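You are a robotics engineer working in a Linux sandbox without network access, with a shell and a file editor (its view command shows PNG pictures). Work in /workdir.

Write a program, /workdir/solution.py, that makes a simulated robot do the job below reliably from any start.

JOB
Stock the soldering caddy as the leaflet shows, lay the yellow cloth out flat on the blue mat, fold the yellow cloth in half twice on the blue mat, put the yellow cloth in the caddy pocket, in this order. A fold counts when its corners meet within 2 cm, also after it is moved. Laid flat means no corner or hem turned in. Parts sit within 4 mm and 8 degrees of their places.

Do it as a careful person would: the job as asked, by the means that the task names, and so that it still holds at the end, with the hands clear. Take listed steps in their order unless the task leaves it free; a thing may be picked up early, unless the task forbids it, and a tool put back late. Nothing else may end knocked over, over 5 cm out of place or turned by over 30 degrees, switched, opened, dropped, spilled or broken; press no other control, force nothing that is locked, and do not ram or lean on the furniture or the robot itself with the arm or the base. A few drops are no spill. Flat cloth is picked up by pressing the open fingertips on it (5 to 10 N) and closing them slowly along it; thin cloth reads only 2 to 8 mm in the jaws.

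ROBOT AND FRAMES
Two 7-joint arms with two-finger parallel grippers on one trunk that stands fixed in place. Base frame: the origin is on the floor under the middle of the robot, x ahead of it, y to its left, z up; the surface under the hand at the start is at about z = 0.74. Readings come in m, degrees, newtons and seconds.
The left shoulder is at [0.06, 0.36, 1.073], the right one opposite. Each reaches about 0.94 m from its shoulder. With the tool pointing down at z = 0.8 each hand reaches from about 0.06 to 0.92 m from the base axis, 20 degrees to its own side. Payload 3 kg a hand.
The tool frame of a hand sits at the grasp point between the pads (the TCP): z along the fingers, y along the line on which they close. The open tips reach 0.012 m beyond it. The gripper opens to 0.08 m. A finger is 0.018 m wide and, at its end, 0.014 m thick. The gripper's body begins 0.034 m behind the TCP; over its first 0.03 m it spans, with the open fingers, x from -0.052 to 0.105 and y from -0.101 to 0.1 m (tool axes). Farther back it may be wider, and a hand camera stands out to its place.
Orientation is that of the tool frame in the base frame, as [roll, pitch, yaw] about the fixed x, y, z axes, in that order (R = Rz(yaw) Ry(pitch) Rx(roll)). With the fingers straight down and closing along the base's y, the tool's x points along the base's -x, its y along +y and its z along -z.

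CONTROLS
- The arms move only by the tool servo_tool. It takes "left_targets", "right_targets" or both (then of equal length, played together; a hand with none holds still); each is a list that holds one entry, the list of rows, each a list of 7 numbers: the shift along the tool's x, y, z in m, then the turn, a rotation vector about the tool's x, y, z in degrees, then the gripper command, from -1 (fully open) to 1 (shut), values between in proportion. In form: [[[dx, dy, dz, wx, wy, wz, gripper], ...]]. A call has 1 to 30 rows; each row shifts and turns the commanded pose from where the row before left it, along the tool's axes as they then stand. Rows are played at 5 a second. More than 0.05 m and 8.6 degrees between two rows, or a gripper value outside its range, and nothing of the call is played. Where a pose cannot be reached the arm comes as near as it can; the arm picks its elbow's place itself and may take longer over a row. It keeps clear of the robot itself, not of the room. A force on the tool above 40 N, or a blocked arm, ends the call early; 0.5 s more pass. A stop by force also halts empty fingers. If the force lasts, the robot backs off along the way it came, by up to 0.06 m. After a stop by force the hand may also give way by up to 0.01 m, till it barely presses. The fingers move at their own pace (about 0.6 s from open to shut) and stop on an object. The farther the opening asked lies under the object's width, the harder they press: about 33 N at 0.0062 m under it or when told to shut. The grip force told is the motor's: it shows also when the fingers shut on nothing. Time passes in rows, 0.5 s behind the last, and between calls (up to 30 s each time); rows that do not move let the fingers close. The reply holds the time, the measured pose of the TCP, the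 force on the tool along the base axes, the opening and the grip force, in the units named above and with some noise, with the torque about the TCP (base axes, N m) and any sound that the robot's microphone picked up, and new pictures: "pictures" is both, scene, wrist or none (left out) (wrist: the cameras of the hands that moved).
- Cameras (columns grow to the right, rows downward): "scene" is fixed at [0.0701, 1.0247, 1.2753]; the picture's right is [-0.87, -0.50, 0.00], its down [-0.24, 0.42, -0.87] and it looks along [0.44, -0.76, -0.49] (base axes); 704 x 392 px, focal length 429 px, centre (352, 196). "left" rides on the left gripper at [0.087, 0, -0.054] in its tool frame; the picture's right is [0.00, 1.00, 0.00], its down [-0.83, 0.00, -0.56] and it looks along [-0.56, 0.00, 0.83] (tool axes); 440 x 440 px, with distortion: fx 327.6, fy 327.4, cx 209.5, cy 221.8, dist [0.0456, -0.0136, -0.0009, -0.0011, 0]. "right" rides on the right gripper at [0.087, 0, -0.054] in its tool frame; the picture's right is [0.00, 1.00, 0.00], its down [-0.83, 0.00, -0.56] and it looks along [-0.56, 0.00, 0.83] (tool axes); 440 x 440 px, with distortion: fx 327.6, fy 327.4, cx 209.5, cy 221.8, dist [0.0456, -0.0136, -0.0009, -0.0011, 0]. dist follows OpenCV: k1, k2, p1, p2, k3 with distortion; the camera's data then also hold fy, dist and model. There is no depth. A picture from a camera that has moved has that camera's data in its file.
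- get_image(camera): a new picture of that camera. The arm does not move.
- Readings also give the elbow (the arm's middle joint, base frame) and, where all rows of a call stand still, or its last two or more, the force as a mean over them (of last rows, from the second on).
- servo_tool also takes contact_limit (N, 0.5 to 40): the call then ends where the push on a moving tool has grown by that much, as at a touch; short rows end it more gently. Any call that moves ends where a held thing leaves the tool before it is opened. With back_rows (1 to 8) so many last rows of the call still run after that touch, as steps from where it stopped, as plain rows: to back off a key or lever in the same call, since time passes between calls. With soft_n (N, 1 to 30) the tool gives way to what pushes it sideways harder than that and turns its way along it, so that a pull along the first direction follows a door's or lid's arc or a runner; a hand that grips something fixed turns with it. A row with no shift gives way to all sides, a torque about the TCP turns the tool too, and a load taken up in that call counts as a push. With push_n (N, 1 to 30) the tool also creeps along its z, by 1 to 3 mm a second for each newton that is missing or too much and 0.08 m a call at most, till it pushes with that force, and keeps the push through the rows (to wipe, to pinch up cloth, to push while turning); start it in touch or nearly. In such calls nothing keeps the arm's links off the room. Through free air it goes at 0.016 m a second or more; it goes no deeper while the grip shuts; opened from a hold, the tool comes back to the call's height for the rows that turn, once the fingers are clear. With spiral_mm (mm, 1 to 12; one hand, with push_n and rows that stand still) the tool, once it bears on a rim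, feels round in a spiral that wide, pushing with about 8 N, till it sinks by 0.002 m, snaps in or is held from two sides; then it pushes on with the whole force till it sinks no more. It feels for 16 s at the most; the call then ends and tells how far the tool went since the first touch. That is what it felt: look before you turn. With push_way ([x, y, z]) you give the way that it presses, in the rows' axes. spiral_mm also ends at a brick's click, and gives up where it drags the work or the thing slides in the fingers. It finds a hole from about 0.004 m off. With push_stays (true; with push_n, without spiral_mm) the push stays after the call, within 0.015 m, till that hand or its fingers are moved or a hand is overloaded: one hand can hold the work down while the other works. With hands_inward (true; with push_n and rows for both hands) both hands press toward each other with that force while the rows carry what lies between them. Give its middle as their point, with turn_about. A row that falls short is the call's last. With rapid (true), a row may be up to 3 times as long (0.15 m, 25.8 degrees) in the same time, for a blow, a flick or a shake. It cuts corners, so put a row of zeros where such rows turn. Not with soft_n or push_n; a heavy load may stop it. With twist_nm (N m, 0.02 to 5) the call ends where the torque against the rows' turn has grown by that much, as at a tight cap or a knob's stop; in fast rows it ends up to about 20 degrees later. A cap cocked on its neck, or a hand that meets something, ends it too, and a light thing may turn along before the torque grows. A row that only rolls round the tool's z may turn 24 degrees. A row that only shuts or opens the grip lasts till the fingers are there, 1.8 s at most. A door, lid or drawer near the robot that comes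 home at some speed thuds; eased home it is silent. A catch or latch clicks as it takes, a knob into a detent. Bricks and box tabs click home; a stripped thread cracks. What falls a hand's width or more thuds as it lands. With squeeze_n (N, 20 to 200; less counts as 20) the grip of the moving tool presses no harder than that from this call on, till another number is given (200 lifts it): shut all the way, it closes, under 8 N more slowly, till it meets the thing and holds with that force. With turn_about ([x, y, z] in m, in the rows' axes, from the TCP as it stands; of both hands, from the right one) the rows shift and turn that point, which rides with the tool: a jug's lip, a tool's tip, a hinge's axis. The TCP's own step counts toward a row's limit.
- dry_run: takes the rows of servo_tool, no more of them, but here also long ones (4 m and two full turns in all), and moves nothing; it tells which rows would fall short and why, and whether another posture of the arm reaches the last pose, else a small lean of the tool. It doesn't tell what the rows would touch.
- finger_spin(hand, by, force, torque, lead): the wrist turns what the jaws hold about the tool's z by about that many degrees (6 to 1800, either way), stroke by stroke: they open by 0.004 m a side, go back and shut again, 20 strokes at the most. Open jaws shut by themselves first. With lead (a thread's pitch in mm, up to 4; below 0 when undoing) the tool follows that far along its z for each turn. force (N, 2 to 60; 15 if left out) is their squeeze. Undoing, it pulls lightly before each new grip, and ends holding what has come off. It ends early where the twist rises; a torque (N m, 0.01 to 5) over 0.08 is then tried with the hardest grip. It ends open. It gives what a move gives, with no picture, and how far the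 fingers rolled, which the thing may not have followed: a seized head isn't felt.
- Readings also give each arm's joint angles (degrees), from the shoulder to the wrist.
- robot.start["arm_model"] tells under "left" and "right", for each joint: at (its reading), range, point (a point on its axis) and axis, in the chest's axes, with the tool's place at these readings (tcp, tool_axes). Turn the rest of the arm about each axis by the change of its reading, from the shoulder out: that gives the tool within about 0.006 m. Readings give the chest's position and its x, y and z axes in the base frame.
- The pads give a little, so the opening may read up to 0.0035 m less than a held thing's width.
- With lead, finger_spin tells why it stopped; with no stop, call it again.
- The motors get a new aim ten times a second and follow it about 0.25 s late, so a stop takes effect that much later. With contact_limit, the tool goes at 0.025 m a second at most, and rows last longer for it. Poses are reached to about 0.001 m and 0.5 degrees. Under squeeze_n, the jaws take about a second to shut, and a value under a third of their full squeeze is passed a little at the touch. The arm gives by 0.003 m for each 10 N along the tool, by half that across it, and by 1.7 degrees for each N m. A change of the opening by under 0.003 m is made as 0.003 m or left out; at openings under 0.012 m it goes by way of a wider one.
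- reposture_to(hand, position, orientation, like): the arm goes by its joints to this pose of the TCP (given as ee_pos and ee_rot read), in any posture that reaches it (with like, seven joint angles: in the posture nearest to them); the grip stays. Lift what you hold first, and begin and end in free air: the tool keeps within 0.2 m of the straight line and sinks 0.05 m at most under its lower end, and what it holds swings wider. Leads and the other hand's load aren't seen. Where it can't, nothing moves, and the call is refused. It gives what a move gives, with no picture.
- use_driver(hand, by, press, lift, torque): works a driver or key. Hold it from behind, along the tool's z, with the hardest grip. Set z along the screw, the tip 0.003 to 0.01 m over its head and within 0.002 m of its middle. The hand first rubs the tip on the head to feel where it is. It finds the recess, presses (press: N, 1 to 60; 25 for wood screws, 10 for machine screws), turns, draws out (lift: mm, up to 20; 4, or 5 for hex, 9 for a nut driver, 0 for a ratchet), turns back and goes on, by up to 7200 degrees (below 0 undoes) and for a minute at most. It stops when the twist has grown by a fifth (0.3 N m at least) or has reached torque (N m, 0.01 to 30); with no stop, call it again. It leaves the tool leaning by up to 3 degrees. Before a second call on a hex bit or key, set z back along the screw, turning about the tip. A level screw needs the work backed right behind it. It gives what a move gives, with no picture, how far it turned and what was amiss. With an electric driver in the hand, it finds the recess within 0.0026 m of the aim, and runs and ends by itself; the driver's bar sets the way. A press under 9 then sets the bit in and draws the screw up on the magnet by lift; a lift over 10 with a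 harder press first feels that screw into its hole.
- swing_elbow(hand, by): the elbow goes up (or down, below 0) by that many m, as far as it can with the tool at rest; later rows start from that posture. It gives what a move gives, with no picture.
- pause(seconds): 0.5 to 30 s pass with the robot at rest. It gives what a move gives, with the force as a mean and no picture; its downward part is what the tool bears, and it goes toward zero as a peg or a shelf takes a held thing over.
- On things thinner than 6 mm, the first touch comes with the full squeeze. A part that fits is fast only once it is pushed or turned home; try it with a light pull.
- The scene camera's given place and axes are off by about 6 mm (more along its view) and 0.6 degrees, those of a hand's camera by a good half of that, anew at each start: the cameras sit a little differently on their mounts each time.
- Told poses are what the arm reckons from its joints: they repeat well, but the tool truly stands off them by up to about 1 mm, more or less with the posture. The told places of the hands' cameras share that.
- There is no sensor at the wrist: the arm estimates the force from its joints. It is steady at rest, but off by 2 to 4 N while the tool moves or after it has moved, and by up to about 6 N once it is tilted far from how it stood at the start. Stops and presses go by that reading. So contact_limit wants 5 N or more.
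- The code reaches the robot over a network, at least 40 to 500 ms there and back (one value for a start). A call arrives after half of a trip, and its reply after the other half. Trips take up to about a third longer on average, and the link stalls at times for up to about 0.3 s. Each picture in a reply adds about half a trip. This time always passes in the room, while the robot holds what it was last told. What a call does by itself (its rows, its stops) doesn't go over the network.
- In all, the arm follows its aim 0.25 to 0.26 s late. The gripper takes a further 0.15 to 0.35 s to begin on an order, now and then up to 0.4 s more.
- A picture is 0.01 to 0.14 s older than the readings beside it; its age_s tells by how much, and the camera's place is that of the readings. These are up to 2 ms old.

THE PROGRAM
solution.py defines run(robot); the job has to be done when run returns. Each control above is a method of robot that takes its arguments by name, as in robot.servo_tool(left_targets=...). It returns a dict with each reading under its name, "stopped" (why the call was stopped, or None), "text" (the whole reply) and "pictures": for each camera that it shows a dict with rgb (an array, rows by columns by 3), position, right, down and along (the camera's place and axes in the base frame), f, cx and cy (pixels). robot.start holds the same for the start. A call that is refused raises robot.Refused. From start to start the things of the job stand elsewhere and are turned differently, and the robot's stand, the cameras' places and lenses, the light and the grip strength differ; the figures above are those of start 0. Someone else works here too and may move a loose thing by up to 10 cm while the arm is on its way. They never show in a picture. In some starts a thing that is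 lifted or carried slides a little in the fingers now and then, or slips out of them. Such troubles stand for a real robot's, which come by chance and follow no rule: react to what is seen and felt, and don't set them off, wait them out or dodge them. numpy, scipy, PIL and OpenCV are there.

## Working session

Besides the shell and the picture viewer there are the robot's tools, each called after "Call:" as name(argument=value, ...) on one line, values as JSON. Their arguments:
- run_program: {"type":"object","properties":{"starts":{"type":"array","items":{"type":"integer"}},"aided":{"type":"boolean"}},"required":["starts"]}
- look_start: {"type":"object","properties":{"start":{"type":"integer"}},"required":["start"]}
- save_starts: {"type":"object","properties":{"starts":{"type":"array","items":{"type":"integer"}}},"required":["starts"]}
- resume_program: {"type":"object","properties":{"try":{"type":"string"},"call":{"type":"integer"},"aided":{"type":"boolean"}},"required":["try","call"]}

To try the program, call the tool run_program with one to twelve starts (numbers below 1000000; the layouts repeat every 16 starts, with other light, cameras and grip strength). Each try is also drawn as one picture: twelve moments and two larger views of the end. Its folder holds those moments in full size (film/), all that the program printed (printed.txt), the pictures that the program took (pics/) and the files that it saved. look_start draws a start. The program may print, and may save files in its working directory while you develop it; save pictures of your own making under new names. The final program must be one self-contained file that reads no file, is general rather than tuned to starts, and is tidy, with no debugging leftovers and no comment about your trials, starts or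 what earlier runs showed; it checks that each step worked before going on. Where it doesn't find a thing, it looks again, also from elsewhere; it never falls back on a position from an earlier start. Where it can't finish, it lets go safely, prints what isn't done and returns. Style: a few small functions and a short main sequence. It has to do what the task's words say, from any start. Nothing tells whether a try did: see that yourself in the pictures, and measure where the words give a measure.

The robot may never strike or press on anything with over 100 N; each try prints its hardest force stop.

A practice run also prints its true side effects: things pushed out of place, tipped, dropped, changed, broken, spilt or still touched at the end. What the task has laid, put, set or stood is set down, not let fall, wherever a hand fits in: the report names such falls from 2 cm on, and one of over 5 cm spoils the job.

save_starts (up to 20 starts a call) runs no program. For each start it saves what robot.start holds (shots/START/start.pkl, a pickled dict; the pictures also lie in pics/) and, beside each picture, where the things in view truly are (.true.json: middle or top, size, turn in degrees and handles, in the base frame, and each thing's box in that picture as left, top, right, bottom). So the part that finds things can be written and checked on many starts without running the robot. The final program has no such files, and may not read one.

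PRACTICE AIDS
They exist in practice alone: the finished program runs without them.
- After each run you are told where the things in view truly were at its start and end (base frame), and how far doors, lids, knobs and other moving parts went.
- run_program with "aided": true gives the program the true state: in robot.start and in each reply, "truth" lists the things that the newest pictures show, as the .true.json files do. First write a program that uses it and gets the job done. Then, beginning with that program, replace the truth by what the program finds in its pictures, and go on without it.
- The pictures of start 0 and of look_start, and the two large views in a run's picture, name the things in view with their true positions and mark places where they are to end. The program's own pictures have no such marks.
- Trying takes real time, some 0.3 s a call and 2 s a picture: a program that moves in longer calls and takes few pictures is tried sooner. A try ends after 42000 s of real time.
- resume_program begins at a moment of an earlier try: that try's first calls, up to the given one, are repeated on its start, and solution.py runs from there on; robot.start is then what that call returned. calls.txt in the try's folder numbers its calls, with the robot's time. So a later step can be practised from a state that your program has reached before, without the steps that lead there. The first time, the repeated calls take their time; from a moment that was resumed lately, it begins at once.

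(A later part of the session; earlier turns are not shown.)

```bash
cd /workdir && ls && wc -l src/*.py && grep -n "HURRY\|TIME_UP\|leeway" src/*.py
```

```text
__pycache__
b.sh
build.sh
ds.pkl
ed.py
exp
fake.py
final.py
final_v1.py
final_v2.py
flat.pkl
keep001.pkl
keep002.pkl
keep003.pkl
keep004.pkl
keep005.pkl
keep006.pkl
keep007.pkl
keep008.pkl
keep009.pkl
keep010.pkl
keep011.pkl
keep012.pkl
keep013.pkl
keep014.pkl
keep015.pkl
keep016.pkl
keep017.pkl
keep018.pkl
keep019.pkl
keep020.pkl
keep021.pkl
keep022.pkl
keep023.pkl
keep024.pkl
keep025.pkl
keep026.pkl
keep027.pkl
keep028.pkl
keep029.pkl
keep030.pkl
keep031.pkl
keep032.pkl
keep033.pkl
keep034.pkl
keep035.pkl
keep036.pkl
lc.sh
ld.py
lg.sh
lint.py
log.txt
lr.sh
m.py
mp.py
off.py
pics
pk.py
runs
seq.py
shots
solution.py
src
start0
t_903.py
t_903b.py
t_907.py
t_907b.py
t_907c.py
t_907d.py
t_907e.py
t_asl.py
t_at.py
t_bend.py
t_bend2.py
t_box.py
t_caddy0.py
t_cal.py
t_chat.py
t_chat2.py
t_cl.py
t_cls.py
t_cnt.py
t_col.py
t_conv.py
t_corner.py
t_cyc.py
t_dbg.py
t_dry.py
t_dry2.py
t_ds.py
t_dsf.py
t_dsv.py
t_ear.py
t_ears.py
t_f2.py
t_f3.py
t_f4.py
t_far.py
t_find.py
t_flat.py
t_flat2.py
t_flat3.py
t_flaw.py
t_fold.py
t_force.py
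t_g5.py
t_gap.py
t_gate.py
t_gt.py
t_h0.py
t_hem.py
t_hov.py
t_hs.py
t_hs2.py
t_line.py
t_lip.py
t_loop.py
t_low.py
t_off2.py
t_off3.py
t_once.py
t_once2.py
t_ops.py
t_pairs.py
t_peek.py
t_pf.py
t_pic.py
t_pin.py
t_pl4.py
t_pl5.py
t_pl6.py
t_pl7.py
t_place.py
t_plan.py
t_plan2.py
t_plan3.py
t_pocket.py
t_pocket2.py
t_pred.py
t_prof.py
t_reg.py
t_rel.py
t_res.py
t_res2.py
t_sb.py
t_seq.py
t_sf.py
t_shear.py
t_shear2.py
t_side.py
t_sl.py
t_smoke.py
t_smoke2.py
t_smoke3.py
t_sp.py
t_st.py
t_states.py
t_ter.py
t_top.py
t_track.py
t_track2.py
t_trail.py
t_train.py
t_train2.py
t_unc.py
t_unc2.py
t_why.py
t_why2.py
t_why3.py
t_wipe.py
t_x.py
t_zoom.py
top.py
tp.py
v
   309 src/a_core.py
   309 src/a_core_048.py
   116 src/b_view.py
    52 src/b_view_old.py
    31 src/c_bench.py
    31 src/c_bench_old.py
   100 src/c_parts.py
   100 src/c_parts_057.py
    96 src/core0.py
    94 src/d_bench.py
   156 src/d_find.py
   148 src/d_find_047.py
   148 src/d_find_057.py
   383 src/d_stock.py
   358 src/d_stock_047.py
   365 src/d_stock_048.py
   378 src/d_stock_051.py
   381 src/d_stock_057.py
   285 src/e_cloth.py
   152 src/e_shape.py
    77 src/e_shape_028.py
    93 src/e_shape_033.py
   120 src/e_shape_038.py
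   127 src/e_shape_047.py
   152 src/e_shape_049.py
   152 src/e_shape_051.py
   702 src/f_cloth.py
   256 src/f_cloth_021.py
   317 src/f_cloth_024.py
   356 src/f_cloth_028.py
   368 src/f_cloth_033.py
   474 src/f_cloth_038.py
   528 src/f_cloth_039.py
   560 src/f_cloth_040.py
   592 src/f_cloth_043.py
   571 src/f_cloth_044.py
   588 src/f_cloth_047.py
   629 src/f_cloth_048.py
   661 src/f_cloth_049.py
   696 src/f_cloth_050.py
   708 src/f_cloth_051.py
   713 src/f_cloth_052.py
   699 src/f_cloth_053.py
   700 src/f_cloth_054.py
    21 src/g_main.py
    34 src/view0.py
 14886 total
src/f_cloth.py:8:HURRY, TIME_UP = 4000, 7500
src/f_cloth.py:401:def leeway(rig):
src/f_cloth.py:403:    return 0.018 * np.interp(rig.now["t"], [HURRY, TIME_UP], [0, 1]) ** 2
src/f_cloth.py:556:        curled = (heights > (LIPS if look else CURLED) + leeway(rig)) & (shape.missing(corners) < 0.022) & (misses < 2)
src/f_cloth.py:568:        if outline_lack(shape, u) > leeway(rig) + 0.002:
src/f_cloth.py:571:    return shape, max(outline_lack(shape, u), *(heights - LIPS)) < leeway(rig)
src/f_cloth.py:577:    while rig.now["t"] < TIME_UP:
src/f_cloth.py:634:        if shape.mismatch(strip[1], SIDE, SIDE / 2) > FOLDED_OFF + leeway(rig):
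src/f_cloth.py:669:        if shape.mismatch(place[1], SIDE / 2, SIDE / 2) > FOLDED_OFF + leeway(rig):
src/f_cloth.py:672:        if corner_heights(rig, bench, shape, corners, ["right"])[1] > OPEN_CORNER + leeway(rig):
src/f_cloth.py:682:            return inside and shape.mismatch(toward(0), SIDE / 2, SIDE / 2) < STOWED_OFF + leeway(rig)
src/f_cloth_051.py:8:HURRY, TIME_UP = 3000, 6500
src/f_cloth_051.py:395:def leeway(rig):
src/f_cloth_051.py:397:    return np.interp(rig.now["t"], [HURRY, TIME_UP], [0, 0.018])
src/f_cloth_051.py:561:        lipped = (heights > LIPS + min(0.001 * look, 0.002) + leeway(rig)) & (shape.missing(corners) < 0.016) & [True, flat, flat, True]
src/f_cloth_051.py:584:    while rig.now["t"] < TIME_UP:
src/f_cloth_051.py:588:            if is_ready(terrain, shape, heights, u, slack + leeway(rig)):
src/f_cloth_051.py:641:        if shape.mismatch(strip[1], SIDE, SIDE / 2) > FOLDED_OFF + leeway(rig):
src/f_cloth_051.py:676:        if shape.mismatch(place[1], SIDE / 2, SIDE / 2) > FOLDED_OFF + leeway(rig):
src/f_cloth_051.py:688:            return inside and shape.mismatch(toward(0), SIDE / 2, SIDE / 2) < STOWED_OFF + leeway(rig)
src/f_cloth_052.py:8:HURRY, TIME_UP = 3500, 7000
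src/f_cloth_052.py:396:def leeway(rig):
src/f_cloth_052.py:398:    return 0.018 * np.interp(rig.now["t"], [HURRY, TIME_UP], [0, 1]) ** 2
src/f_cloth_052.py:565:        lipped = (heights > LIPS + min(0.001 * look, 0.002) + leeway(rig)) & (shape.missing(corners) < 0.016) & [True, flat, flat, True]
src/f_cloth_052.py:588:    while rig.now["t"] < TIME_UP:
src/f_cloth_052.py:592:            if is_ready(terrain, shape, heights, u, slack + leeway(rig)):
src/f_cloth_052.py:645:        if shape.mismatch(strip[1], SIDE, SIDE / 2) > FOLDED_OFF + leeway(rig):
src/f_cloth_052.py:680:        if shape.mismatch(place[1], SIDE / 2, SIDE / 2) > FOLDED_OFF + leeway(rig):
src/f_cloth_052.py:683:        if corner_heights(rig, bench, shape, corners, ["right"])[1] > OPEN_CORNER + leeway(rig):
src/f_cloth_052.py:693:            return inside and shape.mismatch(toward(0), SIDE / 2, SIDE / 2) < STOWED_OFF + leeway(rig)
src/f_cloth_053.py:8:HURRY, TIME_UP = 3500, 7000
src/f_cloth_053.py:396:def leeway(rig):
src/f_cloth_053.py:398:    return 0.018 * np.interp(rig.now["t"], [HURRY, TIME_UP], [0, 1]) ** 2
src/f_cloth_053.py:555:        curled = plain & (heights > (CURLED if look == 0 else LIPS - 0.001) + leeway(rig)) & (shape.missing(corners) < 0.022)
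src/f_cloth_053.py:573:    while rig.now["t"] < TIME_UP:
src/f_cloth_053.py:576:            shape, flat = flatten_corners(rig, terrain, shape, u, slack + leeway(rig))
src/f_cloth_053.py:631:        if shape.mismatch(strip[1], SIDE, SIDE / 2) > FOLDED_OFF + leeway(rig):
src/f_cloth_053.py:666:        if shape.mismatch(place[1], SIDE / 2, SIDE / 2) > FOLDED_OFF + leeway(rig):
src/f_cloth_053.py:669:        if corner_heights(rig, bench, shape, corners, ["right"])[1] > OPEN_CORNER + leeway(rig):
src/f_cloth_053.py:679:            return inside and shape.mismatch(toward(0), SIDE / 2, SIDE / 2) < STOWED_OFF + leeway(rig)
src/f_cloth_054.py:8:HURRY, TIME_UP = 3500, 7000
src/f_cloth_054.py:400:def leeway(rig):
src/f_cloth_054.py:402:    return 0.018 * np.interp(rig.now["t"], [HURRY, TIME_UP], [0, 1]) ** 2
src/f_cloth_054.py:554:        curled = (heights > (LIPS if look else CURLED) + leeway(rig)) & (shape.missing(corners) < 0.022) & (misses < 2)
src/f_cloth_054.py:566:        if outline_lack(shape, u) > leeway(rig) + 0.002:
src/f_cloth_054.py:569:    return shape, max(outline_lack(shape, u), *(heights - LIPS)) < leeway(rig)
src/f_cloth_054.py:575:    while rig.now["t"] < TIME_UP:
src/f_cloth_054.py:632:        if shape.mismatch(strip[1], SIDE, SIDE / 2) > FOLDED_OFF + leeway(rig):
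src/f_cloth_054.py:667:        if shape.mismatch(place[1], SIDE / 2, SIDE / 2) > FOLDED_OFF + leeway(rig):
src/f_cloth_054.py:670:        if corner_heights(rig, bench, shape, corners, ["right"])[1] > OPEN_CORNER + leeway(rig):
src/f_cloth_054.py:680:            return inside and shape.mismatch(toward(0), SIDE / 2, SIDE / 2) < STOWED_OFF + leeway(rig)
```

```bash
cd /workdir && cat src/f_cloth.py
```

```text
# ---------------------------------------------------------------- the cloth: taking it and laying it

BITE, GAP, INSET = 0.045, 0.008, 0.009
THICK, RIDGE = 0.002, 0.044
FOLDED_OFF, STOWED_OFF, OPEN_CORNER = 0.007, 0.01, 0.0165
EMPTY, TWOFOLD, PLAIN, FOURFOLD, JAMMED = 0.0009, 0.0018, 0.00205, 0.0029, 0.0075
CURLED, LIPS = np.array([0.005, 0.007, 0.007, 0.007]), np.array([0.0053, 0.0128, 0.0128, 0.0113])
HURRY, TIME_UP = 4000, 7500


class Pinch:
    """A grip on the cloth's edge: one finger on the mat outside it, the other on the cloth."""

    def __init__(self, hand, point, normal, to_partner, layers=1, lean=None, bite=BITE):
        self.hand, self.point, self.normal, self.layers = hand, point, normal, layers
        self.wide, self.floor, self.clear = bite + GAP, 0.0, 0.004
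        self.calm, self.least = -0.2, EMPTY
        self.inward = across(normal) * np.sign(across(normal) @ to_partner)
        self.yaw = heading(self.inward)
        if lean is None:
            lean = np.interp(norm(to_partner), [0.13, 0.22], [14 if hand == "left" else 22, 0])
        self.upright = leaned(tool(self.yaw), self.inward, lean)
        self.R = leaned(self.upright, -normal, 0.4 + 1.6 * layers)
        self.start, self.end = point - normal * (bite - GAP) / 2, point - normal * (bite - 0.006)

    def pose(self, xy, height, turned=0.0, trail=0.0):
        """The pose that has the shut fingertips at a height over the mat; trail swings them to the far side."""
        R = turn(UP, turned) @ turn(np.r_[self.inward * (1 if self.hand == "left" else -1), 0], trail) @ self.upright
        R = in_reach(self.hand, above(xy, height + 0.012), R)[1]
        return above(xy, height + tip_depth(R, 0.002)), R

    def pressing(self, height, shut=0.0):
        """The pose that has the fingertips at a height over the cloth, open or shut by a share."""
        xy = self.start + (self.end - self.start) * shut
        R = in_reach(self.hand, above(xy, self.floor + height + 0.016), self.R)[1]
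        return above(xy, self.floor + THICK * self.layers + height + tip_depth(R, self.wide * (1 - shut))), R

    def margin(self, terrain):
        """The least room that the reach, the mat's edge and the things on the bench leave to this grip."""
        p = above(self.start, self.floor + 0.004 + tip_depth(self.R, self.wide))
        wrist = abs(nearest(self.yaw - easy_yaw(self.hand, p), 0))
        reach = min(reach_left(self.hand, above(xy, 0.014), self.R) for xy in (self.start, self.end))
        on_mat = (self.point + self.normal * (GAP + 0.014) - terrain.bench.corner)[0] + 0.008
        room = min(terrain.room_for_hand((p + np.r_[self.end - self.start, 0] * s, self.R), self.wide * (1 - s)) for s in (0, 0.4, 0.8))
        return min(reach + 0.01, on_mat, (150 - wrist) / 1000, self.stretch() - self.calm, room - 0.005)

    def stretch(self):
        """How far the arm is out beyond the folded postures in which a pressing hand chatters."""
        return norm(self.end - 0.21 * self.R[:2, 2] - SHOULDER[self.hand][:2]) - 0.47


class Ridge(Pinch):
    """A grip with both fingers on the cloth, which rises between them along the line to the other hand."""

    def __init__(self, hand, point, to_partner, layers, leans):
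        super().__init__(hand, point, across(unit(to_partner)), to_partner, layers)
        self.start = self.end = point
        self.wide, self.calm, self.least = RIDGE, 0.02, TWOFOLD
        for lean in leans:
            self.R = self.upright = leaned(tool(self.yaw), to_partner, lean)
            if self.stretch() > 0.06:
                break


class HemRidge(Ridge):
    """The left hand's ridge at the hems of two layers: it lands flat on the upper one, and then tips onto the lower one."""

    def __init__(self, hem, to_partner):
        super().__init__("left", hem - to_partner * 0.001, to_partner, 2, [-1])
        self.upright, self.calm, self.least = leaned(self.R, to_partner, 23), 0.18, FOURFOLD


class Lip(Pinch):
    """A grip on both faces of a hem that stands up; the fingers pass over one that lies flat."""

    def __init__(self, corners, index, height, side_hem):
        hand, corner = HANDS[index // 2], corners[index]
        inward = unit(corners[index ^ 1 if side_hem else 3 - index] - corner)
        normal = across(inward) * np.sign(across(inward) @ (corner - corners.mean(0)))
        super().__init__(hand, corner + inward * 0.013, normal, inward)
        self.start = self.end = self.point - normal * 0.014
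        self.R = self.upright = tool(self.yaw + 180 * (abs(nearest(self.yaw - easy_yaw(hand, corner), 0)) > 135))
        self.wide, self.clear = 0.04, np.interp(height, [0.005, 0.01], [0.0028, 0.004])


class Spine(Pinch):
    """A grip on both faces of the folded cloth's spine, which stands up: the inner finger just over the cloth, the outer one lower."""

    def __init__(self, hand, point, normal, to_partner, lean, clear=0.002):
        super().__init__(hand, point, normal, to_partner, 4, lean, 0.027)
        self.clear, self.least = clear, FOURFOLD + (0.0003 if hand == "left" else -0.00015)
        self.R = leaned(self.upright, -normal, np.degrees((0.0065 + clear) / (self.wide + 0.014)))

    def pressing(self, height, shut=0.0):
        return super().pressing(height - (self.wide * (1 - shut) + 0.014) * abs(self.R[2, 1]), shut)


def edge_grips(left, right, outward, kind=Pinch, leans=(None, None), **options):
    """Both hands' grips on the edge between two corners."""
    along = unit(left - right)
    left, right = left - along * INSET, right + along * INSET
    return [kind("left", left, outward, right - left, lean=leans[0], **options),
            kind("right", right, outward, left - right, lean=leans[1], **options)]


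def sheet_grips(corners):
    """Both ends of the open cloth's middle line."""
    left, right = corners[:2].mean(0), corners[2:].mean(0)
    way = unit(right - left)
    return [Ridge("left", left + way * 0.018, way, 1, [0]), Ridge("right", right - way * 0.018, -way, 1, [0, 8, 15, 22])]


def strip_grips(hem, spine):
    """Both ends of the strip's middle line."""
    way = unit(spine - hem)
    return [HemRidge(hem, way), Ridge("right", spine - way * 0.012, -way, 2, [24])]


def stack_grips(corners, **options):
    """Both ends of the folded cloth's near edge."""
    return edge_grips(corners[0], corners[3], across(unit(corners[0] - corners[3])), Spine, (5, 24), **options)


def elbow_room(grips):
    return min(arms_apart(*((above(xy, 0.014), g.upright) for g, xy in zip(grips, places)))
               for places in ([g.start for g in grips], [g.end for g in grips]))


def come_over(rig, grips):
    """Brings the open hands just over their grips, the left one from its own side."""
    if all(g.hand == "left" for g in grips):
        rig.travel("right", *RIGHT_REST)
    for g in grips[::-1]:
        p = g.pressing(0.12)[0]
        aside = [0, 0.12, 0.03] if g.hand == "left" and len(grips) > 1 else 0
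        if not rig.go({g.hand: [in_reach(g.hand, p + aside, g.R) + (g.wide,)]}):
            return False
    return rig.go({g.hand: [g.pressing(height) for height in (0.08, 0.065, 0.035, 0.02, 0.012, 0.008)] for g in grips})


def stroke(rig, grip, shift, tip):
    """Presses the left hand down, while it slides inward or tips about its fingertips."""
    (p, R), steps = rig.pose("left"), np.clip(np.arange(8) / 5, 0, 1)
    axes = [leaned(R, grip.inward, tip * s) for s in steps]
    track = [(p + (R - S)[:, 2] * 0.012 + np.r_[grip.inward * shift * s, 0], S, grip.wide) for s, S in zip(steps, axes)]
    rig.play({"left": track}, push_n=7, squeeze_n=200)


def hem_shown(rig, grip):
    """How far the cloth reaches out behind the middles of the left fingertips, beside each of them."""
    view, (p, R), behind = rig.view("left"), rig.pose("left"), np.arange(0.04, -0.02, -0.0005)
    tips = [above(p + R @ [0, side * 0.016, 0.012], 0) for side in (1, -1)]
    on_cloth = [sample(yellow(view), view.pixels(tip - np.outer(behind, np.r_[grip.inward, 0]))) > 0.5 for tip in tips]
    log("  hem shown", np.array([max(behind[seen], default=-0.02) for seen in on_cloth]) * 1000, rig.now["t"])  #DEV
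    return np.array([max(behind[seen], default=-0.02) for seen in on_cloth])


def land_on_hem(rig, grip):
    """Sets the left fingertips down with their middles on the hem."""
    for attempt in range(3):
        stroke(rig, grip, 0, 0)
        off = hem_shown(rig, grip).mean() + 0.0005
        if abs(off) < 0.0025 or attempt == 2:
            return
        grip.start = grip.end = grip.start - grip.inward * off
        rig.go({"left": [raised(rig.pose("left"), 0.015), grip.pressing(0.015), grip.pressing(0.008)]})


def bare_lower_hem(rig, grip):
    """Slides the top layer back till enough of the hem below it shows, and tips the fingers onto that; tells whether it showed."""
    slid, more = 0.0, 0.011
    land_on_hem(rig, grip)
    while more > 0.002 and slid < 0.021:
        stroke(rig, grip, more, 0)
        slid, more = slid + more, min(0.0125 - hem_shown(rig, grip).min(), 0.007)
    stroke(rig, grip, *((-slid, 0) if more > 0.003 else (0, 23)))
    grip.start, grip.end, grip.R = rig.pose("left")[0][:2], rig.pose("left")[0][:2], rig.pose("left")[1]
    return more <= 0.003


def slide_back(rig, grip):
    """Holds the ridge lightly, and draws its outer layer back out to the hem of the inner one; goes in again if it has lost that."""
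    (p, R), inward, light = raised(rig.pose("left"), 0.002), np.r_[grip.inward, 0], rig.width("left") + 0.003
    for start, end, opening in ((0, -0.008, light), (-0.008, -0.004, 0.009), (-0.004, 0, 0.009)):
        steps = [(start, opening)] * 4 + [(s, opening) for s in np.linspace(start, end, 5)] + [(end, opening)] + [(end, 0)] * 4
        rig.play({"left": [(p + inward * s, R, opening) for s, opening in steps]})
        say(rig, "slid back %.3f" % end)  #DEV
        if rig.width("left") > FOURFOLD:
            return


def gather(rig, grips):
    """Presses the open fingers on the cloth and shuts them slowly; an arm that would chatter presses by its own give."""
    hands, least = [g.hand for g in grips], 0.01 + THICK * grips[-1].layers
    push, give = {"push_n": 7}, 0
    if min(g.stretch() for g in grips) < 0.015:
        push, give = {}, 0.0018
        for g in grips:
            rig.play({g.hand: [g.pressing(height) + (g.wide,) for height in np.arange(0.007, -0.004, -0.001)]}, contact_limit=6)
            log("  touched", g.hand, (rig.pose(g.hand)[0] - g.pressing(0)[0])[2], rig.now[g.hand + "_ft_force"])  #DEV
    for attempt in range(3):
        wide = min(grips[0].wide, max(rig.width(hand) for hand in hands))
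        openings = np.r_[[wide] * 6, np.arange(wide - 0.0045, least + 0.001, -0.0045), [least] * 2]
        late = np.r_[wide, wide, openings[:-2]]
        rows = list(zip((wide - late) / 2, np.interp(late, [0.016, 0.028], [0, give]), openings))
        stop = rig.play({g.hand: [(rig.pose(g.hand)[0] + np.r_[unit(g.end - g.start) * s, -down], rig.pose(g.hand)[1], opening)
                                  for s, down, opening in rows] for g in grips}, squeeze_n=200, **push)
        if not push: say(rig, "  gathered", hands)  #DEV
        if not stop or max(rig.width(hand) for hand in hands) < 0.02:
            break
    rig.play({hand: [(*raised(rig.pose(hand), 0.001), 0)] * 4 for hand in hands})
    if isinstance(grips[0], HemRidge): say(rig, "shut inside")  #DEV


def set_on(rig, grips):
    """Brings the hands to their grips; at a double hem the left one goes first, and bares the lower layer."""
    if isinstance(grips[0], HemRidge):
        return come_over(rig, grips[:1]) and bare_lower_hem(rig, grips[0]) and come_over(rig, grips[1:])
    return come_over(rig, grips)


def pinch_up(rig, grips):
    """Takes the cloth by these grips; lets go again unless all hands hold all its layers."""
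    hands = [g.hand for g in grips]
    if set_on(rig, grips):
        gather(rig, grips)
        for g in grips:
            if rig.width(g.hand) < g.least and rig.go({g.hand: [g.pressing(up) + (g.wide,) for up in (0.012, 0.02, 0.02, 0.012, 0.008)]}):
                log("  REGRIP", g.hand)  #DEV
                gather(rig, [g])
        if isinstance(grips[0], HemRidge) and rig.width("left") > FOURFOLD:
            slide_back(rig, grips[0])
        say(rig, "pinched %s %d stretch %s" % (type(grips[0]).__name__, grips[-1].layers, np.round([g.stretch() for g in grips], 2)), hands)  #DEV
        if all(rig.width(g.hand) > g.least for g in grips):
            return True
    log("  PINCH FAILED")  #DEV
    back_off(rig, hands)
    return False


def take_by_faces(rig, grips):
    """Shuts the fingers just over the cloth, on an edge that stands up; gives the grips that hold it."""
    if not come_over(rig, grips):
        return []
    shares = np.r_[0, np.linspace(0, 1, 8), 1, 1, 1]
    rig.play({g.hand: [g.pressing(g.clear, late) + (g.wide * (1 - s),) for s, late in zip(shares, np.r_[0, shares])] for g in grips})
    say(rig, "lip grip %d" % grips[0].layers, [g.hand for g in grips])  #DEV
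    return [g for g in grips if rig.width(g.hand) > g.least]


def back_off(rig, hands):
    rig.play({hand: [(*raised(rig.pose(hand), up), 0.04) for up in (0.003, 0.004, 0.005, 0.02, 0.05, 0.09)] for hand in hands})


class Carry:
    """The hands that hold the cloth; they move as one, given by their middle and the heading along the held edge."""

    def __init__(self, rig, grips):
        self.rig, self.grips, self.hands = rig, grips, [g.hand for g in grips]
        places = [rig.pose(g.hand)[0][:2] if rig else g.end for g in grips]
        self.start, self.half = np.mean(places, 0), norm(places[0] - places[-1]) / 2
        self.line = nearest(heading(places[0] - places[-1] if self.half else across(grips[0].normal)), 80)

    def poses(self, middle, height, line, trail=0):
        return [g.pose(middle + toward(line) * self.half * side, height, line - self.line, trail) for g, side in zip(self.grips, (1, -1))]

    def move(self, stages, speed, **options):
        stop = self.rig.move(dict(zip(self.hands, zip(*(self.poses(*stage) for stage in stages)))), speed, **options)
        if stop and "left the tool" not in stop:
            raise Snagged

    def lift(self, over, to, height, line):
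        """Peels the cloth off the mat and takes it, hanging, to a place."""
        over = (self.start + over) / 2
        stages = [(self.start, 0.04, self.line), (over, height * 0.7, self.line)]
        stages += [(over + (to - over) * s, height + 0.02, self.line + (line - self.line) * s) for s in (0.2, 0.4, 0.6, 0.8, 1)]
        self.move(stages + [(to, height, line)] * 3, 0.18, pictures=PICS)

    def tighten(self, middle, height, line, most):
        """Parts the hands, each by so much at the most, till the cloth between them is taut."""
        track, before = [], self.half
        for self.half in np.arange(before, np.clip(0.139, before, before + most) + 0.003, 0.0017):
            track.append([pose + (self.rig.opening[hand],) for hand, pose in zip(HANDS, self.poses(middle, height, line))])
< truncated lines 284-432 >
...aws the cloth out by its best tip."""
    grips = []
    for i, grip in tip_grips(shape, shape.is_folded()):
        worth = shape.corner(i)[1] + 8 * norm(shape[i] - shape.middle) - sum(norm(shape[i] - p) < 0.06 for p in tried)
        worth += 0.2 * (grip.hand == "right") - abs(nearest(grip.yaw - easy_yaw(grip.hand, above(shape[i], 0)), 0)) / 1000
        grips.append((worth + 30 * min(grip.margin(terrain), 0) - 2 * (grip.margin(terrain) < 0) + 6 * min(grip.stretch(), 0), grip))
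    grip = max(grips, key=lambda pair: pair[0])[1]
    log("  sweep", grip.hand, grip.point, shape.is_folded())  #DEV
    return tried[-2:] + [draw_out(rig, terrain.bench, shape, grip)]


def fetch_back(rig, terrain, shape):
    """Draws cloth that lies on the caddy or its board back onto the mat."""
    spots = [shape.middle + (point - shape.middle) * s for point in shape.ring[::20] for s in (0.2, 0.5, 0.7)]
    grips = [Ridge("right", spot, toward(yaw), 4, [0]) for spot in spots for yaw in (0, 45, 90)]
    for grip in grips:
        grip.floor = terrain.heights[terrain.cell(grip.point)] - MAT
    log("  fetch back")  #DEV
    return [draw_out(rig, terrain.bench, shape, max(grips, key=lambda grip: grip.margin(terrain)))]


def beside(shape, tip, side):
    """The place on the outline next to a tip at which to grip it, and the outward normal there."""
    point, normal = shape.line(tip + 2 * side, tip + 14 * side)
    return point + across(normal) * side * (INSET - 0.016), normal


def spread_choices(shape):
    """Pairs of places on the outline to lift the cloth by, each with its worth; the first is at a corner, at best both are."""
    looks = {i: shape.corner(i)[1] for i in shape.tips}
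    for i, s, k in itertools.product(shape.tips, (-1, 1), range(60, 200)):
        j = i + k * s
        length, other = norm(shape[j] - shape[i]), looks.get(j % len(shape.ring))
        if other is not None and -0.06 < length - SIDE < 0.015:
            doubt = 40 * shape.waviness(i, j) + 30 * abs(k * STEP - SIDE) + 200 * max(length - 0.29, 0)
            odds = np.exp(0.6 * (looks[i] + other) + 1.5 * shape.area / SIDE ** 2 - 0.2 - doubt)
            yield 3.5 * odds / (1 + odds) - 0.3, beside(shape, i, s), beside(shape, j, -s)
        elif k % 4 == 0 and 0.14 < length < 0.28 and shape.waviness(j - 14, j + 14) < 0.008:
            worth = 1.5 * looks[i] - 2 * abs(length - 0.22) - 10 * shape.waviness(j - 14, j + 14)
            yield worth - 5 * shape.waviness(i, j), beside(shape, i, s), shape.line(j - 9, j + 9)


def plan_spread(terrain, shape, tried, least):
    """The best two grips that the hands can take, and the hand that has the corner; open cloth lies flatter if taken by a far edge."""
    plans, far = [], np.interp(shape.area / SIDE ** 2, [0.8, 0.88], [0.3, 2])
    for (worth, *places), hands in itertools.product(spread_choices(shape), (HANDS, HANDS[::-1])):
        apart = places[0][0] - places[1][0]
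        grips = sorted((Pinch(h, *place, apart * s) for h, place, s in zip(hands, places, (-1, 1))), key=lambda g: g.hand)
        line = nearest(heading(grips[0].end - grips[1].end), 80)
        if -5 < line < 182:
            worth -= abs(line - 90) / 400 + sum(0.25 * (norm(g.point - p) < 0.05) for g in grips for p in tried)
            worth += 0.15 * (hands[0] == "left") + far * all(g.normal @ toward(line - 90) > 0 for g in grips)
            plans.append((worth + 4 * sum(min(g.stretch(), 0) for g in grips), grips, hands[0]))
    for worth, grips, lead in sorted(plans, key=lambda plan: -plan[0]):
        if worth > least and min(g.margin(terrain) for g in grips) > -0.003 and elbow_room(grips) > 0.068:
            log("  plan", worth, lead, np.array([g.point for g in grips]), elbow_room(grips))  #DEV
            return grips, lead


def spread(rig, shape, places, tried, grips, lead):
    """Lifts the cloth with both hands till it hangs free, and lays it down from far to near."""
    if not pinch_up(rig, grips):
        return tried + [g.point for g in grips] * 2
    carry, (middle, u), length = Carry(rig, grips), places[0], SIDE - BITE
    carry.lift(shape.middle, middle + u * 0.1, length + 0.04, heading(u) + 90)
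    carry.tighten(middle + u * 0.1, length + 0.04, heading(u) + 90, 0.07)
    rest = max(SIDE / 2 - INSET - carry.half - 0.015, 0)
    middle, u = places[bool(rest > 0 and lead == "left")]
    end, line = middle - u * (length - SIDE / 2) + across(u) * (rest if lead == "left" else -rest), heading(u) + 90
    length += min(rest, 0.025)
    carry.move([(end + u * (length - 0.03), length + 0.035, line)] * 3, 0.18)
    carry.lay(end + u * length, -u, length, line)
    carry.move([(end, 0.005, line)], 0.1)
    log("  laid flipped", carry.is_flipped(-u, line), "rest", rest, lead)  #DEV
    carry.let_go(-u, carry.is_flipped(-u, line))
    return [rig.pose(hand)[0][:2] for hand in HANDS]


# Stages of bending a hem over and back: how far the hands have gone, how high they are, and how far their tips trail.
BENDING_OVER = (0.005, 0.025, 0), (0.05, 0.055, 8), (0.1, 0.055, 18), (0.135, 0.03, 20), (0.165, 0.015, 18), (0.19, 0.009, 8), (0.2, 0.009, -5)
BENDING_BACK = (0.185, 0.025, 0), (0.12, 0.065, 0), (0.05, 0.055, 0), (0.005, 0.025, 0), (-0.004, 0.017, 0)


def bend_over(rig, terrain, grips):
    """Bends the held hem over the cloth as sharply as the room allows, keeps it so for a while, and lays it back."""
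    carry, u = Carry(rig, grips), -grips[0].normal
    way = u if len(grips) > 1 else 0.7 * u + 0.4 * grips[0].inward
    side = np.sign(across(grips[0].inward) @ u) * (1 if grips[0].hand == "right" else -1)

    def stage(ahead, height, trail):
        return carry.start + way * ahead, height, carry.line, trail * side

    bends = [stage(0.2, 0.009, trail) for trail in (-24, -18, -12, -5)]
    bend = next((b for b in bends if min(terrain.room_for_hand(pose, 0.002) for pose in carry.poses(*b)) > 0.002), bends[-1])
    log("  BEND", abs(bend[3]), 5, grips[0].sideways)  #DEV
    carry.move([stage(*step) for step in BENDING_OVER] + [bend] * 25 + [stage(*step) for step in BENDING_BACK], 0.12)
    carry.let_go(np.zeros(2), False, 0.04)


def uncurl(rig, terrain, grips):
    """Takes the ends of a hem by their faces and bends them the other way; gives the grips that found a plain hem standing up."""
    grips = [g for g in grips if terrain.room_for_hand(g.pressing(g.clear), g.wide) > 0.002]
    if all(g.hand == "right" for g in grips):
        park(rig, terrain.bench, "left")
    held = [g for g in take_by_faces(rig, grips) if rig.width(g.hand) < PLAIN] if grips else []
    for g in set(grips) - set(held):
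        back_off(rig, [g.hand])
        park(rig, terrain.bench, g.hand)
    if held:
        bend_over(rig, terrain, held)
    return held


def outline_lack(shape, u):
    """By how much (m) the outline misses that of flat cloth."""
    return max(shape.flaw() - 0.0125, *(shape.shortfalls(shape.corners(u)) - [0.0125, 0.023, 0.0125, 0.023]))


def flatten_corners(rig, terrain, shape, u):
    """Uncurls the corners that stand up, by the side hem where the other one gives no hold; gives the shape, and whether it lies flat."""
    shape, misses = look_at_cloth(rig, terrain.bench, shape.middle), np.zeros(4, int)
    for look in range(4):
        corners = shape.corners(u)
        heights = corner_heights(rig, terrain.bench, shape, corners)
        curled = (heights > (LIPS if look else CURLED) + leeway(rig)) & (shape.missing(corners) < 0.022) & (misses < 2)
        log("  gate", shape.flaw(), shape.shortfalls(corners), heights, look, misses)  #DEV
        if look == 3 or not curled.any():
            break
        groups = [[i for i in ends if curled[i] and not misses[i]] for ends in ([1, 2], [0, 3])]
        for group in filter(None, groups + [[i] for i in range(4) if curled[i] and misses[i]]):
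            grips = [Lip(corners, i, heights[i], misses[i]) for i in group]
            for g, i in zip(grips, group): g.sideways = misses[i]  #DEV
            if misses[group[0]]: log("  SIDEWAYS", group)  #DEV
            held = uncurl(rig, terrain, grips)
            misses[group] += [g not in held for g in grips]
        shape = look_at_cloth(rig, terrain.bench, shape.middle)
        if outline_lack(shape, u) > leeway(rig) + 0.002:
            log("  hopeless", shape.flaw(), shape.shortfalls(shape.corners(u)))  #DEV
            break
    return shape, max(outline_lack(shape, u), *(heights - LIPS)) < leeway(rig)


def lay_flat(rig, terrain, places):
    """Works the cloth open step by step; gives its corners once it lies flat where it can be folded."""
    tried, areas, u = [], [], places[0][1]
    while rig.now["t"] < TIME_UP:
        shape = look_at_cloth(rig, terrain.bench)
        if shape.flaw() < 0.036:
            shape, flat = flatten_corners(rig, terrain, shape, u)
            log("  FLAT", flat, min(grip_margins(terrain, sheet_grips(shape.corners(u)))), rig.now["t"])  #DEV
            if flat and min(grip_margins(terrain, sheet_grips(shape.corners(u)))) > -0.004:
                return shape.corners(u)
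        areas.append(shape.area / SIDE ** 2)
        stuck = len(areas) > 2 and max(areas[-2:]) < min(areas[-3] + 0.03, 0.8)
        plan = areas[-1] > 0.3 and len(areas) < 10 and not shape.is_folded() and plan_spread(terrain, shape, tried, 1.1 if stuck else -0.1)
        if plan:
            tried = spread(rig, shape, places, tried, *plan)
        elif shape.middle[1] > terrain.bench.corner[1] + 0.02:
            tried, areas = fetch_back(rig, terrain, look_at_cloth(rig, terrain.bench, terrain.bench.pocket, 0.02)), []
        else:
            tried, areas = sweep(rig, terrain, shape, tried), []
    raise Unfinished("the time ran out before the cloth was folded neatly")


# ---------------------------------------------------------------- the cloth: folding it

# Stages of laying the cloth down: how far the hands are ahead of the hems' place, how high, and how far their tips trail.
FIRST_FOLD = (-0.053, 0.1375, 0), (-0.01, 0.1175, 0), (0.1005, 0.03, 0), (0.1275, 0.008, 0)
SECOND_FOLD = (-0.079, 0.1375, 0), (-0.039, 0.1175, 10), (0.066, 0.055, 26), (0.119, 0.036, 28), (0.121, 0.022, 15), (0.122, 0.012, 0)
STOWING = (-0.068, 0.157, 0), (-0.02, 0.145, 10), (0.04, 0.09, 24), (0.083, 0.058, 28), (0.121, 0.041, 28), (0.123, 0.033, 15), (0.124, 0.026, 0)


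def drape(rig, grips, hem, way, stages):
    """Lifts the cloth by a ridge till its halves hang together, and drags them along a way as it lays them down."""
    carry, line = Carry(rig, grips), nearest(heading(way) + 90, 80, 180)
    start, height = hem + way * (stages[0][0] - 0.003), stages[0][1] + 0.008
    carry.lift(carry.start, start, height, line)
    carry.tighten(start, height, line, 0.06 * carry.half)
    gaps("hanging")  #DEV
    stages = [(hem + way * ahead, height, line, trail) for ahead, height, trail in stages]
    carry.move(stages[:3], 0.12)
    gaps("comb")  #DEV
    carry.move(stages[3:], 0.08, pictures=PICS)
    gaps("draped")  #DEV
    carry.let_go(way, False, 0.045)


def fold_once(rig, corners, place):
    """Folds the flat cloth into a strip; tells whether the hands got hold of it."""
    grips, (middle, u) = sheet_grips(corners), place
    aimed(grips)  #DEV
    if not pinch_up(rig, grips):
        return False
    drape(rig, grips, middle + across(u) * SIDE / 4, -across(u), FIRST_FOLD)
    return True


def fold_again(rig, bench, strip, place):
    """Folds the strip into a square if its layers match; tells whether the hands got hold of both."""
    for attempt in range(2):
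        shape = look_at_cloth(rig, bench, strip[0], 0.003)
        gaps("ONCE")  #DEV
        if shape.mismatch(strip[1], SIDE, SIDE / 2) > FOLDED_OFF + leeway(rig):
            return False
        corners, (middle, u) = shape.corners(strip[1]), place
        way = -across(unit(corners[1] - corners[0]))
        inside = corners[:2].mean(0) + way * SIDE / 4
        grips = strip_grips(shape.edge(inside, -way), shape.edge(inside, way))
        if pinch_up(rig, grips):
            drape(rig, grips, middle + u * SIDE / 4, -u, SECOND_FOLD)
            return True
    return False


def take_stack(rig, corners, **options):
    """Takes the folded cloth by the faces of its spine; gives the grips if both hands hold it."""
    grips = stack_grips(corners, **options)
    if len(take_by_faces(rig, grips)) == 2 and max(rig.width(hand) for hand in HANDS) < JAMMED:
        return grips
    back_off(rig, HANDS)


def lay_in_pocket(rig, bench, grips, middle):
    """Lifts the folded cloth and draws it into the pocket over the far rim, which combs its layers back."""
    carry, hem = Carry(rig, grips), bench.pocket + [0.07, -0.004]
    carry.lift(middle, hem - [STOWING[0][0], 0], 0.19, 90)
    gaps("carried")  #DEV
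    carry.move([(hem - [ahead, 0], height, 90, trail) for ahead, height, trail in STOWING], 0.1, pictures=PICS)
    gaps("down")  #DEV
    carry.let_go(toward(180), False, 0.028)


def into_pocket(rig, bench, place):
    """Puts the cloth into the pocket if it is folded neatly; tells whether it lies there as neatly."""
    for attempt in range(3):
        shape = look_at_cloth(rig, bench, place[0], 0.005)
        gaps("TWICE")  #DEV
        if shape.mismatch(place[1], SIDE / 2, SIDE / 2) > FOLDED_OFF + leeway(rig):
            return False
        corners = shape.corners(place[1])
        if corner_heights(rig, bench, shape, corners, ["right"])[1] > OPEN_CORNER + leeway(rig):
            return False
        grips = take_stack(rig, corners, clear=0.002 - 0.002 * attempt)
        if grips:
            gaps("stack")  #DEV
            lay_in_pocket(rig, bench, grips, shape.middle)
            shape = look_at_cloth(rig, bench, bench.pocket, HOLE_FLOOR - MAT + 0.005)
            gaps("POCKET")  #DEV
            log("  inside", abs(shape.ring - bench.pocket).max())  #DEV
            inside = abs(shape.ring - bench.pocket).max() < 0.108
            return inside and shape.mismatch(toward(0), SIDE / 2, SIDE / 2) < STOWED_OFF + leeway(rig)
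    return False


def stow_cloth(rig, bench):
    """Lays the cloth flat, folds it twice and puts it into the pocket; begins anew where the layers don't match."""
    look_at_cloth(rig, bench)
    terrain = Terrain(bench, bench.solids(), 10)
    rig.keep_off = terrain.keep_off
    flat = best_place(terrain, range(0, 31, 5), flat_margins)
    aslant = best_place(terrain, range(10, 31, 10), aslant_margins)
    strip = best_place(terrain, range(35, 66, 5), functools.partial(strip_margins, flat=flat))
    stack = best_place(terrain, range(0, 41, 10), stack_margins, 0.27)
    while True:
        try:
            corners = lay_flat(rig, terrain, (flat, aslant))
            if fold_once(rig, corners, strip) and fold_again(rig, bench, strip, stack) and into_pocket(rig, bench, stack):
                return
        except Snagged:
            log("  SNAGGED", rig.now["t"])  #DEV
            clear_hands(rig)
```

```bash
cd /workdir && sed -n 283,435p src/f_cloth.py
```

```text
            track.append([pose + (self.rig.opening[hand],) for hand, pose in zip(HANDS, self.poses(middle, height, line))])
        stop = self.rig.play(dict(zip(HANDS, zip(*track))), contact_limit=6)
        self.half = norm(self.rig.pose("left")[0] - self.rig.pose("right")[0]) / 2 - 0.003 * bool(stop)
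        say(self.rig, "tightened %.3f to %.3f" % (2 * before, 2 * self.half))  #DEV

    def lay(self, hem, way, length, line):
        """Lays most of the hanging length along a way, the trailing hem ending at a place."""
        stages = (-0.05, length + 0.012), (-0.01, length - 0.008), (length - 0.02, 0.035)
        self.move([(hem + way * ahead, height, line) for ahead, height in stages], 0.12)

    def is_flipped(self, way, line):
        """Whether cloth that is laid along a way comes to lie the other side up."""
        return toward(heading(self.grips[0].normal) + line - self.line) @ way < 0

    def let_go(self, way, flipped, wide=BITE + GAP):
        """Opens the fingers so that the cloth between them unrolls along the way; a hem that is turned over is wiped open."""
        if flipped:
            steps = [(0, 0, 0.03), (0, 0, 0.03)] + [(s, 0, 0.03) for s in np.arange(0.014, wide + 0.022, 0.012)]
        else:
            opening = np.linspace(0.02, wide, 5)
            steps = [(s / 2, 0, w) for s, w in zip(np.r_[0, 0, opening], np.r_[opening, wide, wide])]
        steps += [(steps[-1][0], up, steps[-1][2]) for up in (0.02, 0.05)]
        tracks = {hand: [] for hand in self.hands}
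        for hand, (s, up, opening) in itertools.product(self.hands, steps):
            p, R = self.rig.pose(hand)
            q, S = in_reach(hand, p + np.r_[way * s, up], R)
            tracks[hand].append((q + UP * (tip_depth(S, opening) - tip_depth(R, 0.002)), S, opening))
        self.rig.play(tracks, pictures=PICS)


# ---------------------------------------------------------------- the cloth: where to lay it

def room_on_mat(terrain, corners):
    x, y = (corners - terrain.bench.corner).T
    hems = np.linspace(corners, np.roll(corners, 1, 0), 12).reshape(-1, 2)
    room = terrain.room(np.c_[hems, [MAT + 0.003] * len(hems)])
    return min(x.min() - 0.005, y.min() + 0.405, room.min() - 0.012 - np.mean(room < 0))


def carry_margins(terrain, grips, line, stages):
    """The room for both hands at these stages (middle, height, how far they may lean to reach) of laying the cloth."""
    carry = Carry(None, grips)
    for middle, height, lean in stages:
        for g, side in zip(grips, (1, -1)):
            yield lean + reach_left(g.hand, above(middle + toward(line) * carry.half * side, height), turn(UP, line - carry.line) @ g.upright)
        poses = carry.poses(middle, height, line)
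        yield 2 * (arms_apart(*poses) - 0.04)
        yield from (2 * terrain.room_for_hand(pose, 0.03) for pose in poses)


def grip_margins(terrain, grips):
    yield from (g.stretch() - g.calm for g in grips)
    yield 2 * (elbow_room(grips) - 0.04)
    yield from (g.margin(terrain) for g in grips)


def spread_margins(terrain, middle, u):
    grips = edge_grips(*corners_of(middle, u, SIDE, SIDE)[1:3], u)
    yield from carry_margins(terrain, grips, heading(u) + 90, [(middle - u * 0.11, 0.01, 0.06), (middle + u * 0.17, 0.27, 0.12)])


def flat_margins(terrain, middle, u):
    """The room for laying the open cloth, for taking its far edge and for taking its middle line."""
    corners = corners_of(middle, u, SIDE, SIDE)
    yield room_on_mat(terrain, corners)
    yield from grip_margins(terrain, sheet_grips(corners))
    yield from grip_margins(terrain, edge_grips(*corners[1:3], u))
    yield from spread_margins(terrain, middle, u)


def aslant_margins(terrain, middle, u):
    """The room for laying cloth that is held by its left corner only, and for taking its left hem then."""
    corners = corners_of(middle + across(u) * 0.04, u, SIDE, SIDE - 0.08)
    grips = edge_grips(corners[1], corners[0], across(u))
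    yield room_on_mat(terrain, corners) + 0.01
    yield from (elbow_room(grips) - 0.095, (grips[1].stretch() + 0.18) / 3)
    yield from grip_margins(terrain, grips)
    yield from spread_margins(terrain, middle, u)


def strip_margins(terrain, middle, u, flat):
    """The room for bringing the cloth from its flat place to a strip along u with its spine on the right, and for taking that up."""
    hem, spine = (middle + across(u) * side * SIDE / 4 for side in (1, -1))
    yield room_on_mat(terrain, corners_of(middle, u, SIDE, SIDE / 2))
    yield 0.075 - heading(u) / 1000
    yield from grip_margins(terrain, strip_grips(hem, spine))
    stages = [(hem + (spine - hem) * s, height, 0.05) for s, height in ((0, 0.11), (0.35, 0.07), (0.7, 0.03), (0.86, 0.008), (1, 0.008))]
    yield from carry_margins(terrain, sheet_grips(corners_of(*flat, SIDE, SIDE)), heading(u), stages)


def stack_margins(terrain, middle, u):
    """The room for laying the cloth folded twice, from far to near, and for taking it up again."""
    corners = corners_of(middle, u, SIDE / 2, SIDE / 2)
    yield room_on_mat(terrain, corners)
    yield from grip_margins(terrain, stack_grips(corners))
    grips = strip_grips(corners[:2].mean(0) - across(u) * 0.013, corners[2:].mean(0))
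    yield from carry_margins(terrain, grips, heading(u) + 90, [(middle + u * 0.16, 0.14, 0.08), (middle - u * 0.06, 0.012, 0.03)])


def best_place(terrain, headings, margins, ahead=0.21):
    """The middle and the direction that leave the most room."""
    best, most = None, -1.0
    for step in (0.02, 0.005):
        centre, angles = (best[0], heading(best[1]) + np.array([-3, 0, 3])) if best else (terrain.bench.corner + [ahead, -0.18], headings)
        for x, y, angle in itertools.product(*[range(-2, 3) if best else sorted(range(-4, 5), key=abs)] * 2, angles):
            place, least = (centre + step * np.array([x, y]), toward(angle)), 1.0
            for margin in margins(terrain, *place):
                least = min(least, margin)
                if least <= most:
                    break
            else:
                best, most = place, least
    log("  place", best[0] - terrain.bench.corner, heading(best[1]), np.round(list(margins(terrain, *best)), 3))  #DEV
    return best


# ---------------------------------------------------------------- the cloth: laying it flat

def leeway(rig):
    """What the checks of the cloth let pass beyond their limits; it grows as the time runs out."""
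    return 0.018 * np.interp(rig.now["t"], [HURRY, TIME_UP], [0, 1]) ** 2


def tip_grips(shape, top_only):
    """One-hand grips at the outline's tips, by the edge or on the top layer, each with its tip."""
    for i, hand, side in itertools.product(shape.tips or [0], HANDS, (1, -1)):
        out = shape.line(i - 15, i + 15)[1]
        if top_only:
            yield i, Ridge(hand, shape[i] - out * 0.045, out * side, 2, [0])
        else:
            yield i, Pinch(hand, shape[i] - out * 0.004, out, across(out) * side)


def draw_out(rig, bench, shape, grip):
    """Lifts the cloth with one hand and draws it out on the mat, so that a corner of it trails; tells where the hand was."""
    hand, row = grip.hand, min(0.29, 0.58 - bench.corner[0])
    end, way = (bench.corner + [row, -0.37], toward(-87)) if hand == "right" else (bench.corner + [row - 0.14, -0.07], toward(125))
    if not pinch_up(rig, [grip]):
        return grip.point
    R = tool(nearest(grip.yaw + heading(way) - heading(grip.normal), easy_yaw(hand, above(end, 0)), 180))
    back = max(s for s in np.arange(0.1, 0.34, 0.02) if s < 0.11 or reach_left(hand, above(end - way * s, 0.36)) > -0.1)
    hanging = [in_reach(hand, above(shape.middle, 0.3), grip.R), in_reach(hand, above(end - way * back, 0.38), R)]
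    rig.go({hand: [(above(grip.end, 0.08), None)] + hanging})
    rig.move({hand: [in_reach(hand, above(end - way * back * s, z), R) for s, z in ((0.85, 0.31), (0.55, 0.19), (0.1, 0.045), (0, 0.03))]})
    Carry(rig, [grip]).let_go(way, R[:2, 1] @ way * (grip.upright[:2, 1] @ grip.normal) < 0, 0.03)
    return end + way * BITE / 2


def sweep(rig, terrain, shape, tried):
    """Draws the cloth out by its best tip."""
    grips = []
    for i, grip in tip_grips(shape, shape.is_folded()):
        worth = shape.corner(i)[1] + 8 * norm(shape[i] - shape.middle) - sum(norm(shape[i] - p) < 0.06 for p in tried)
```

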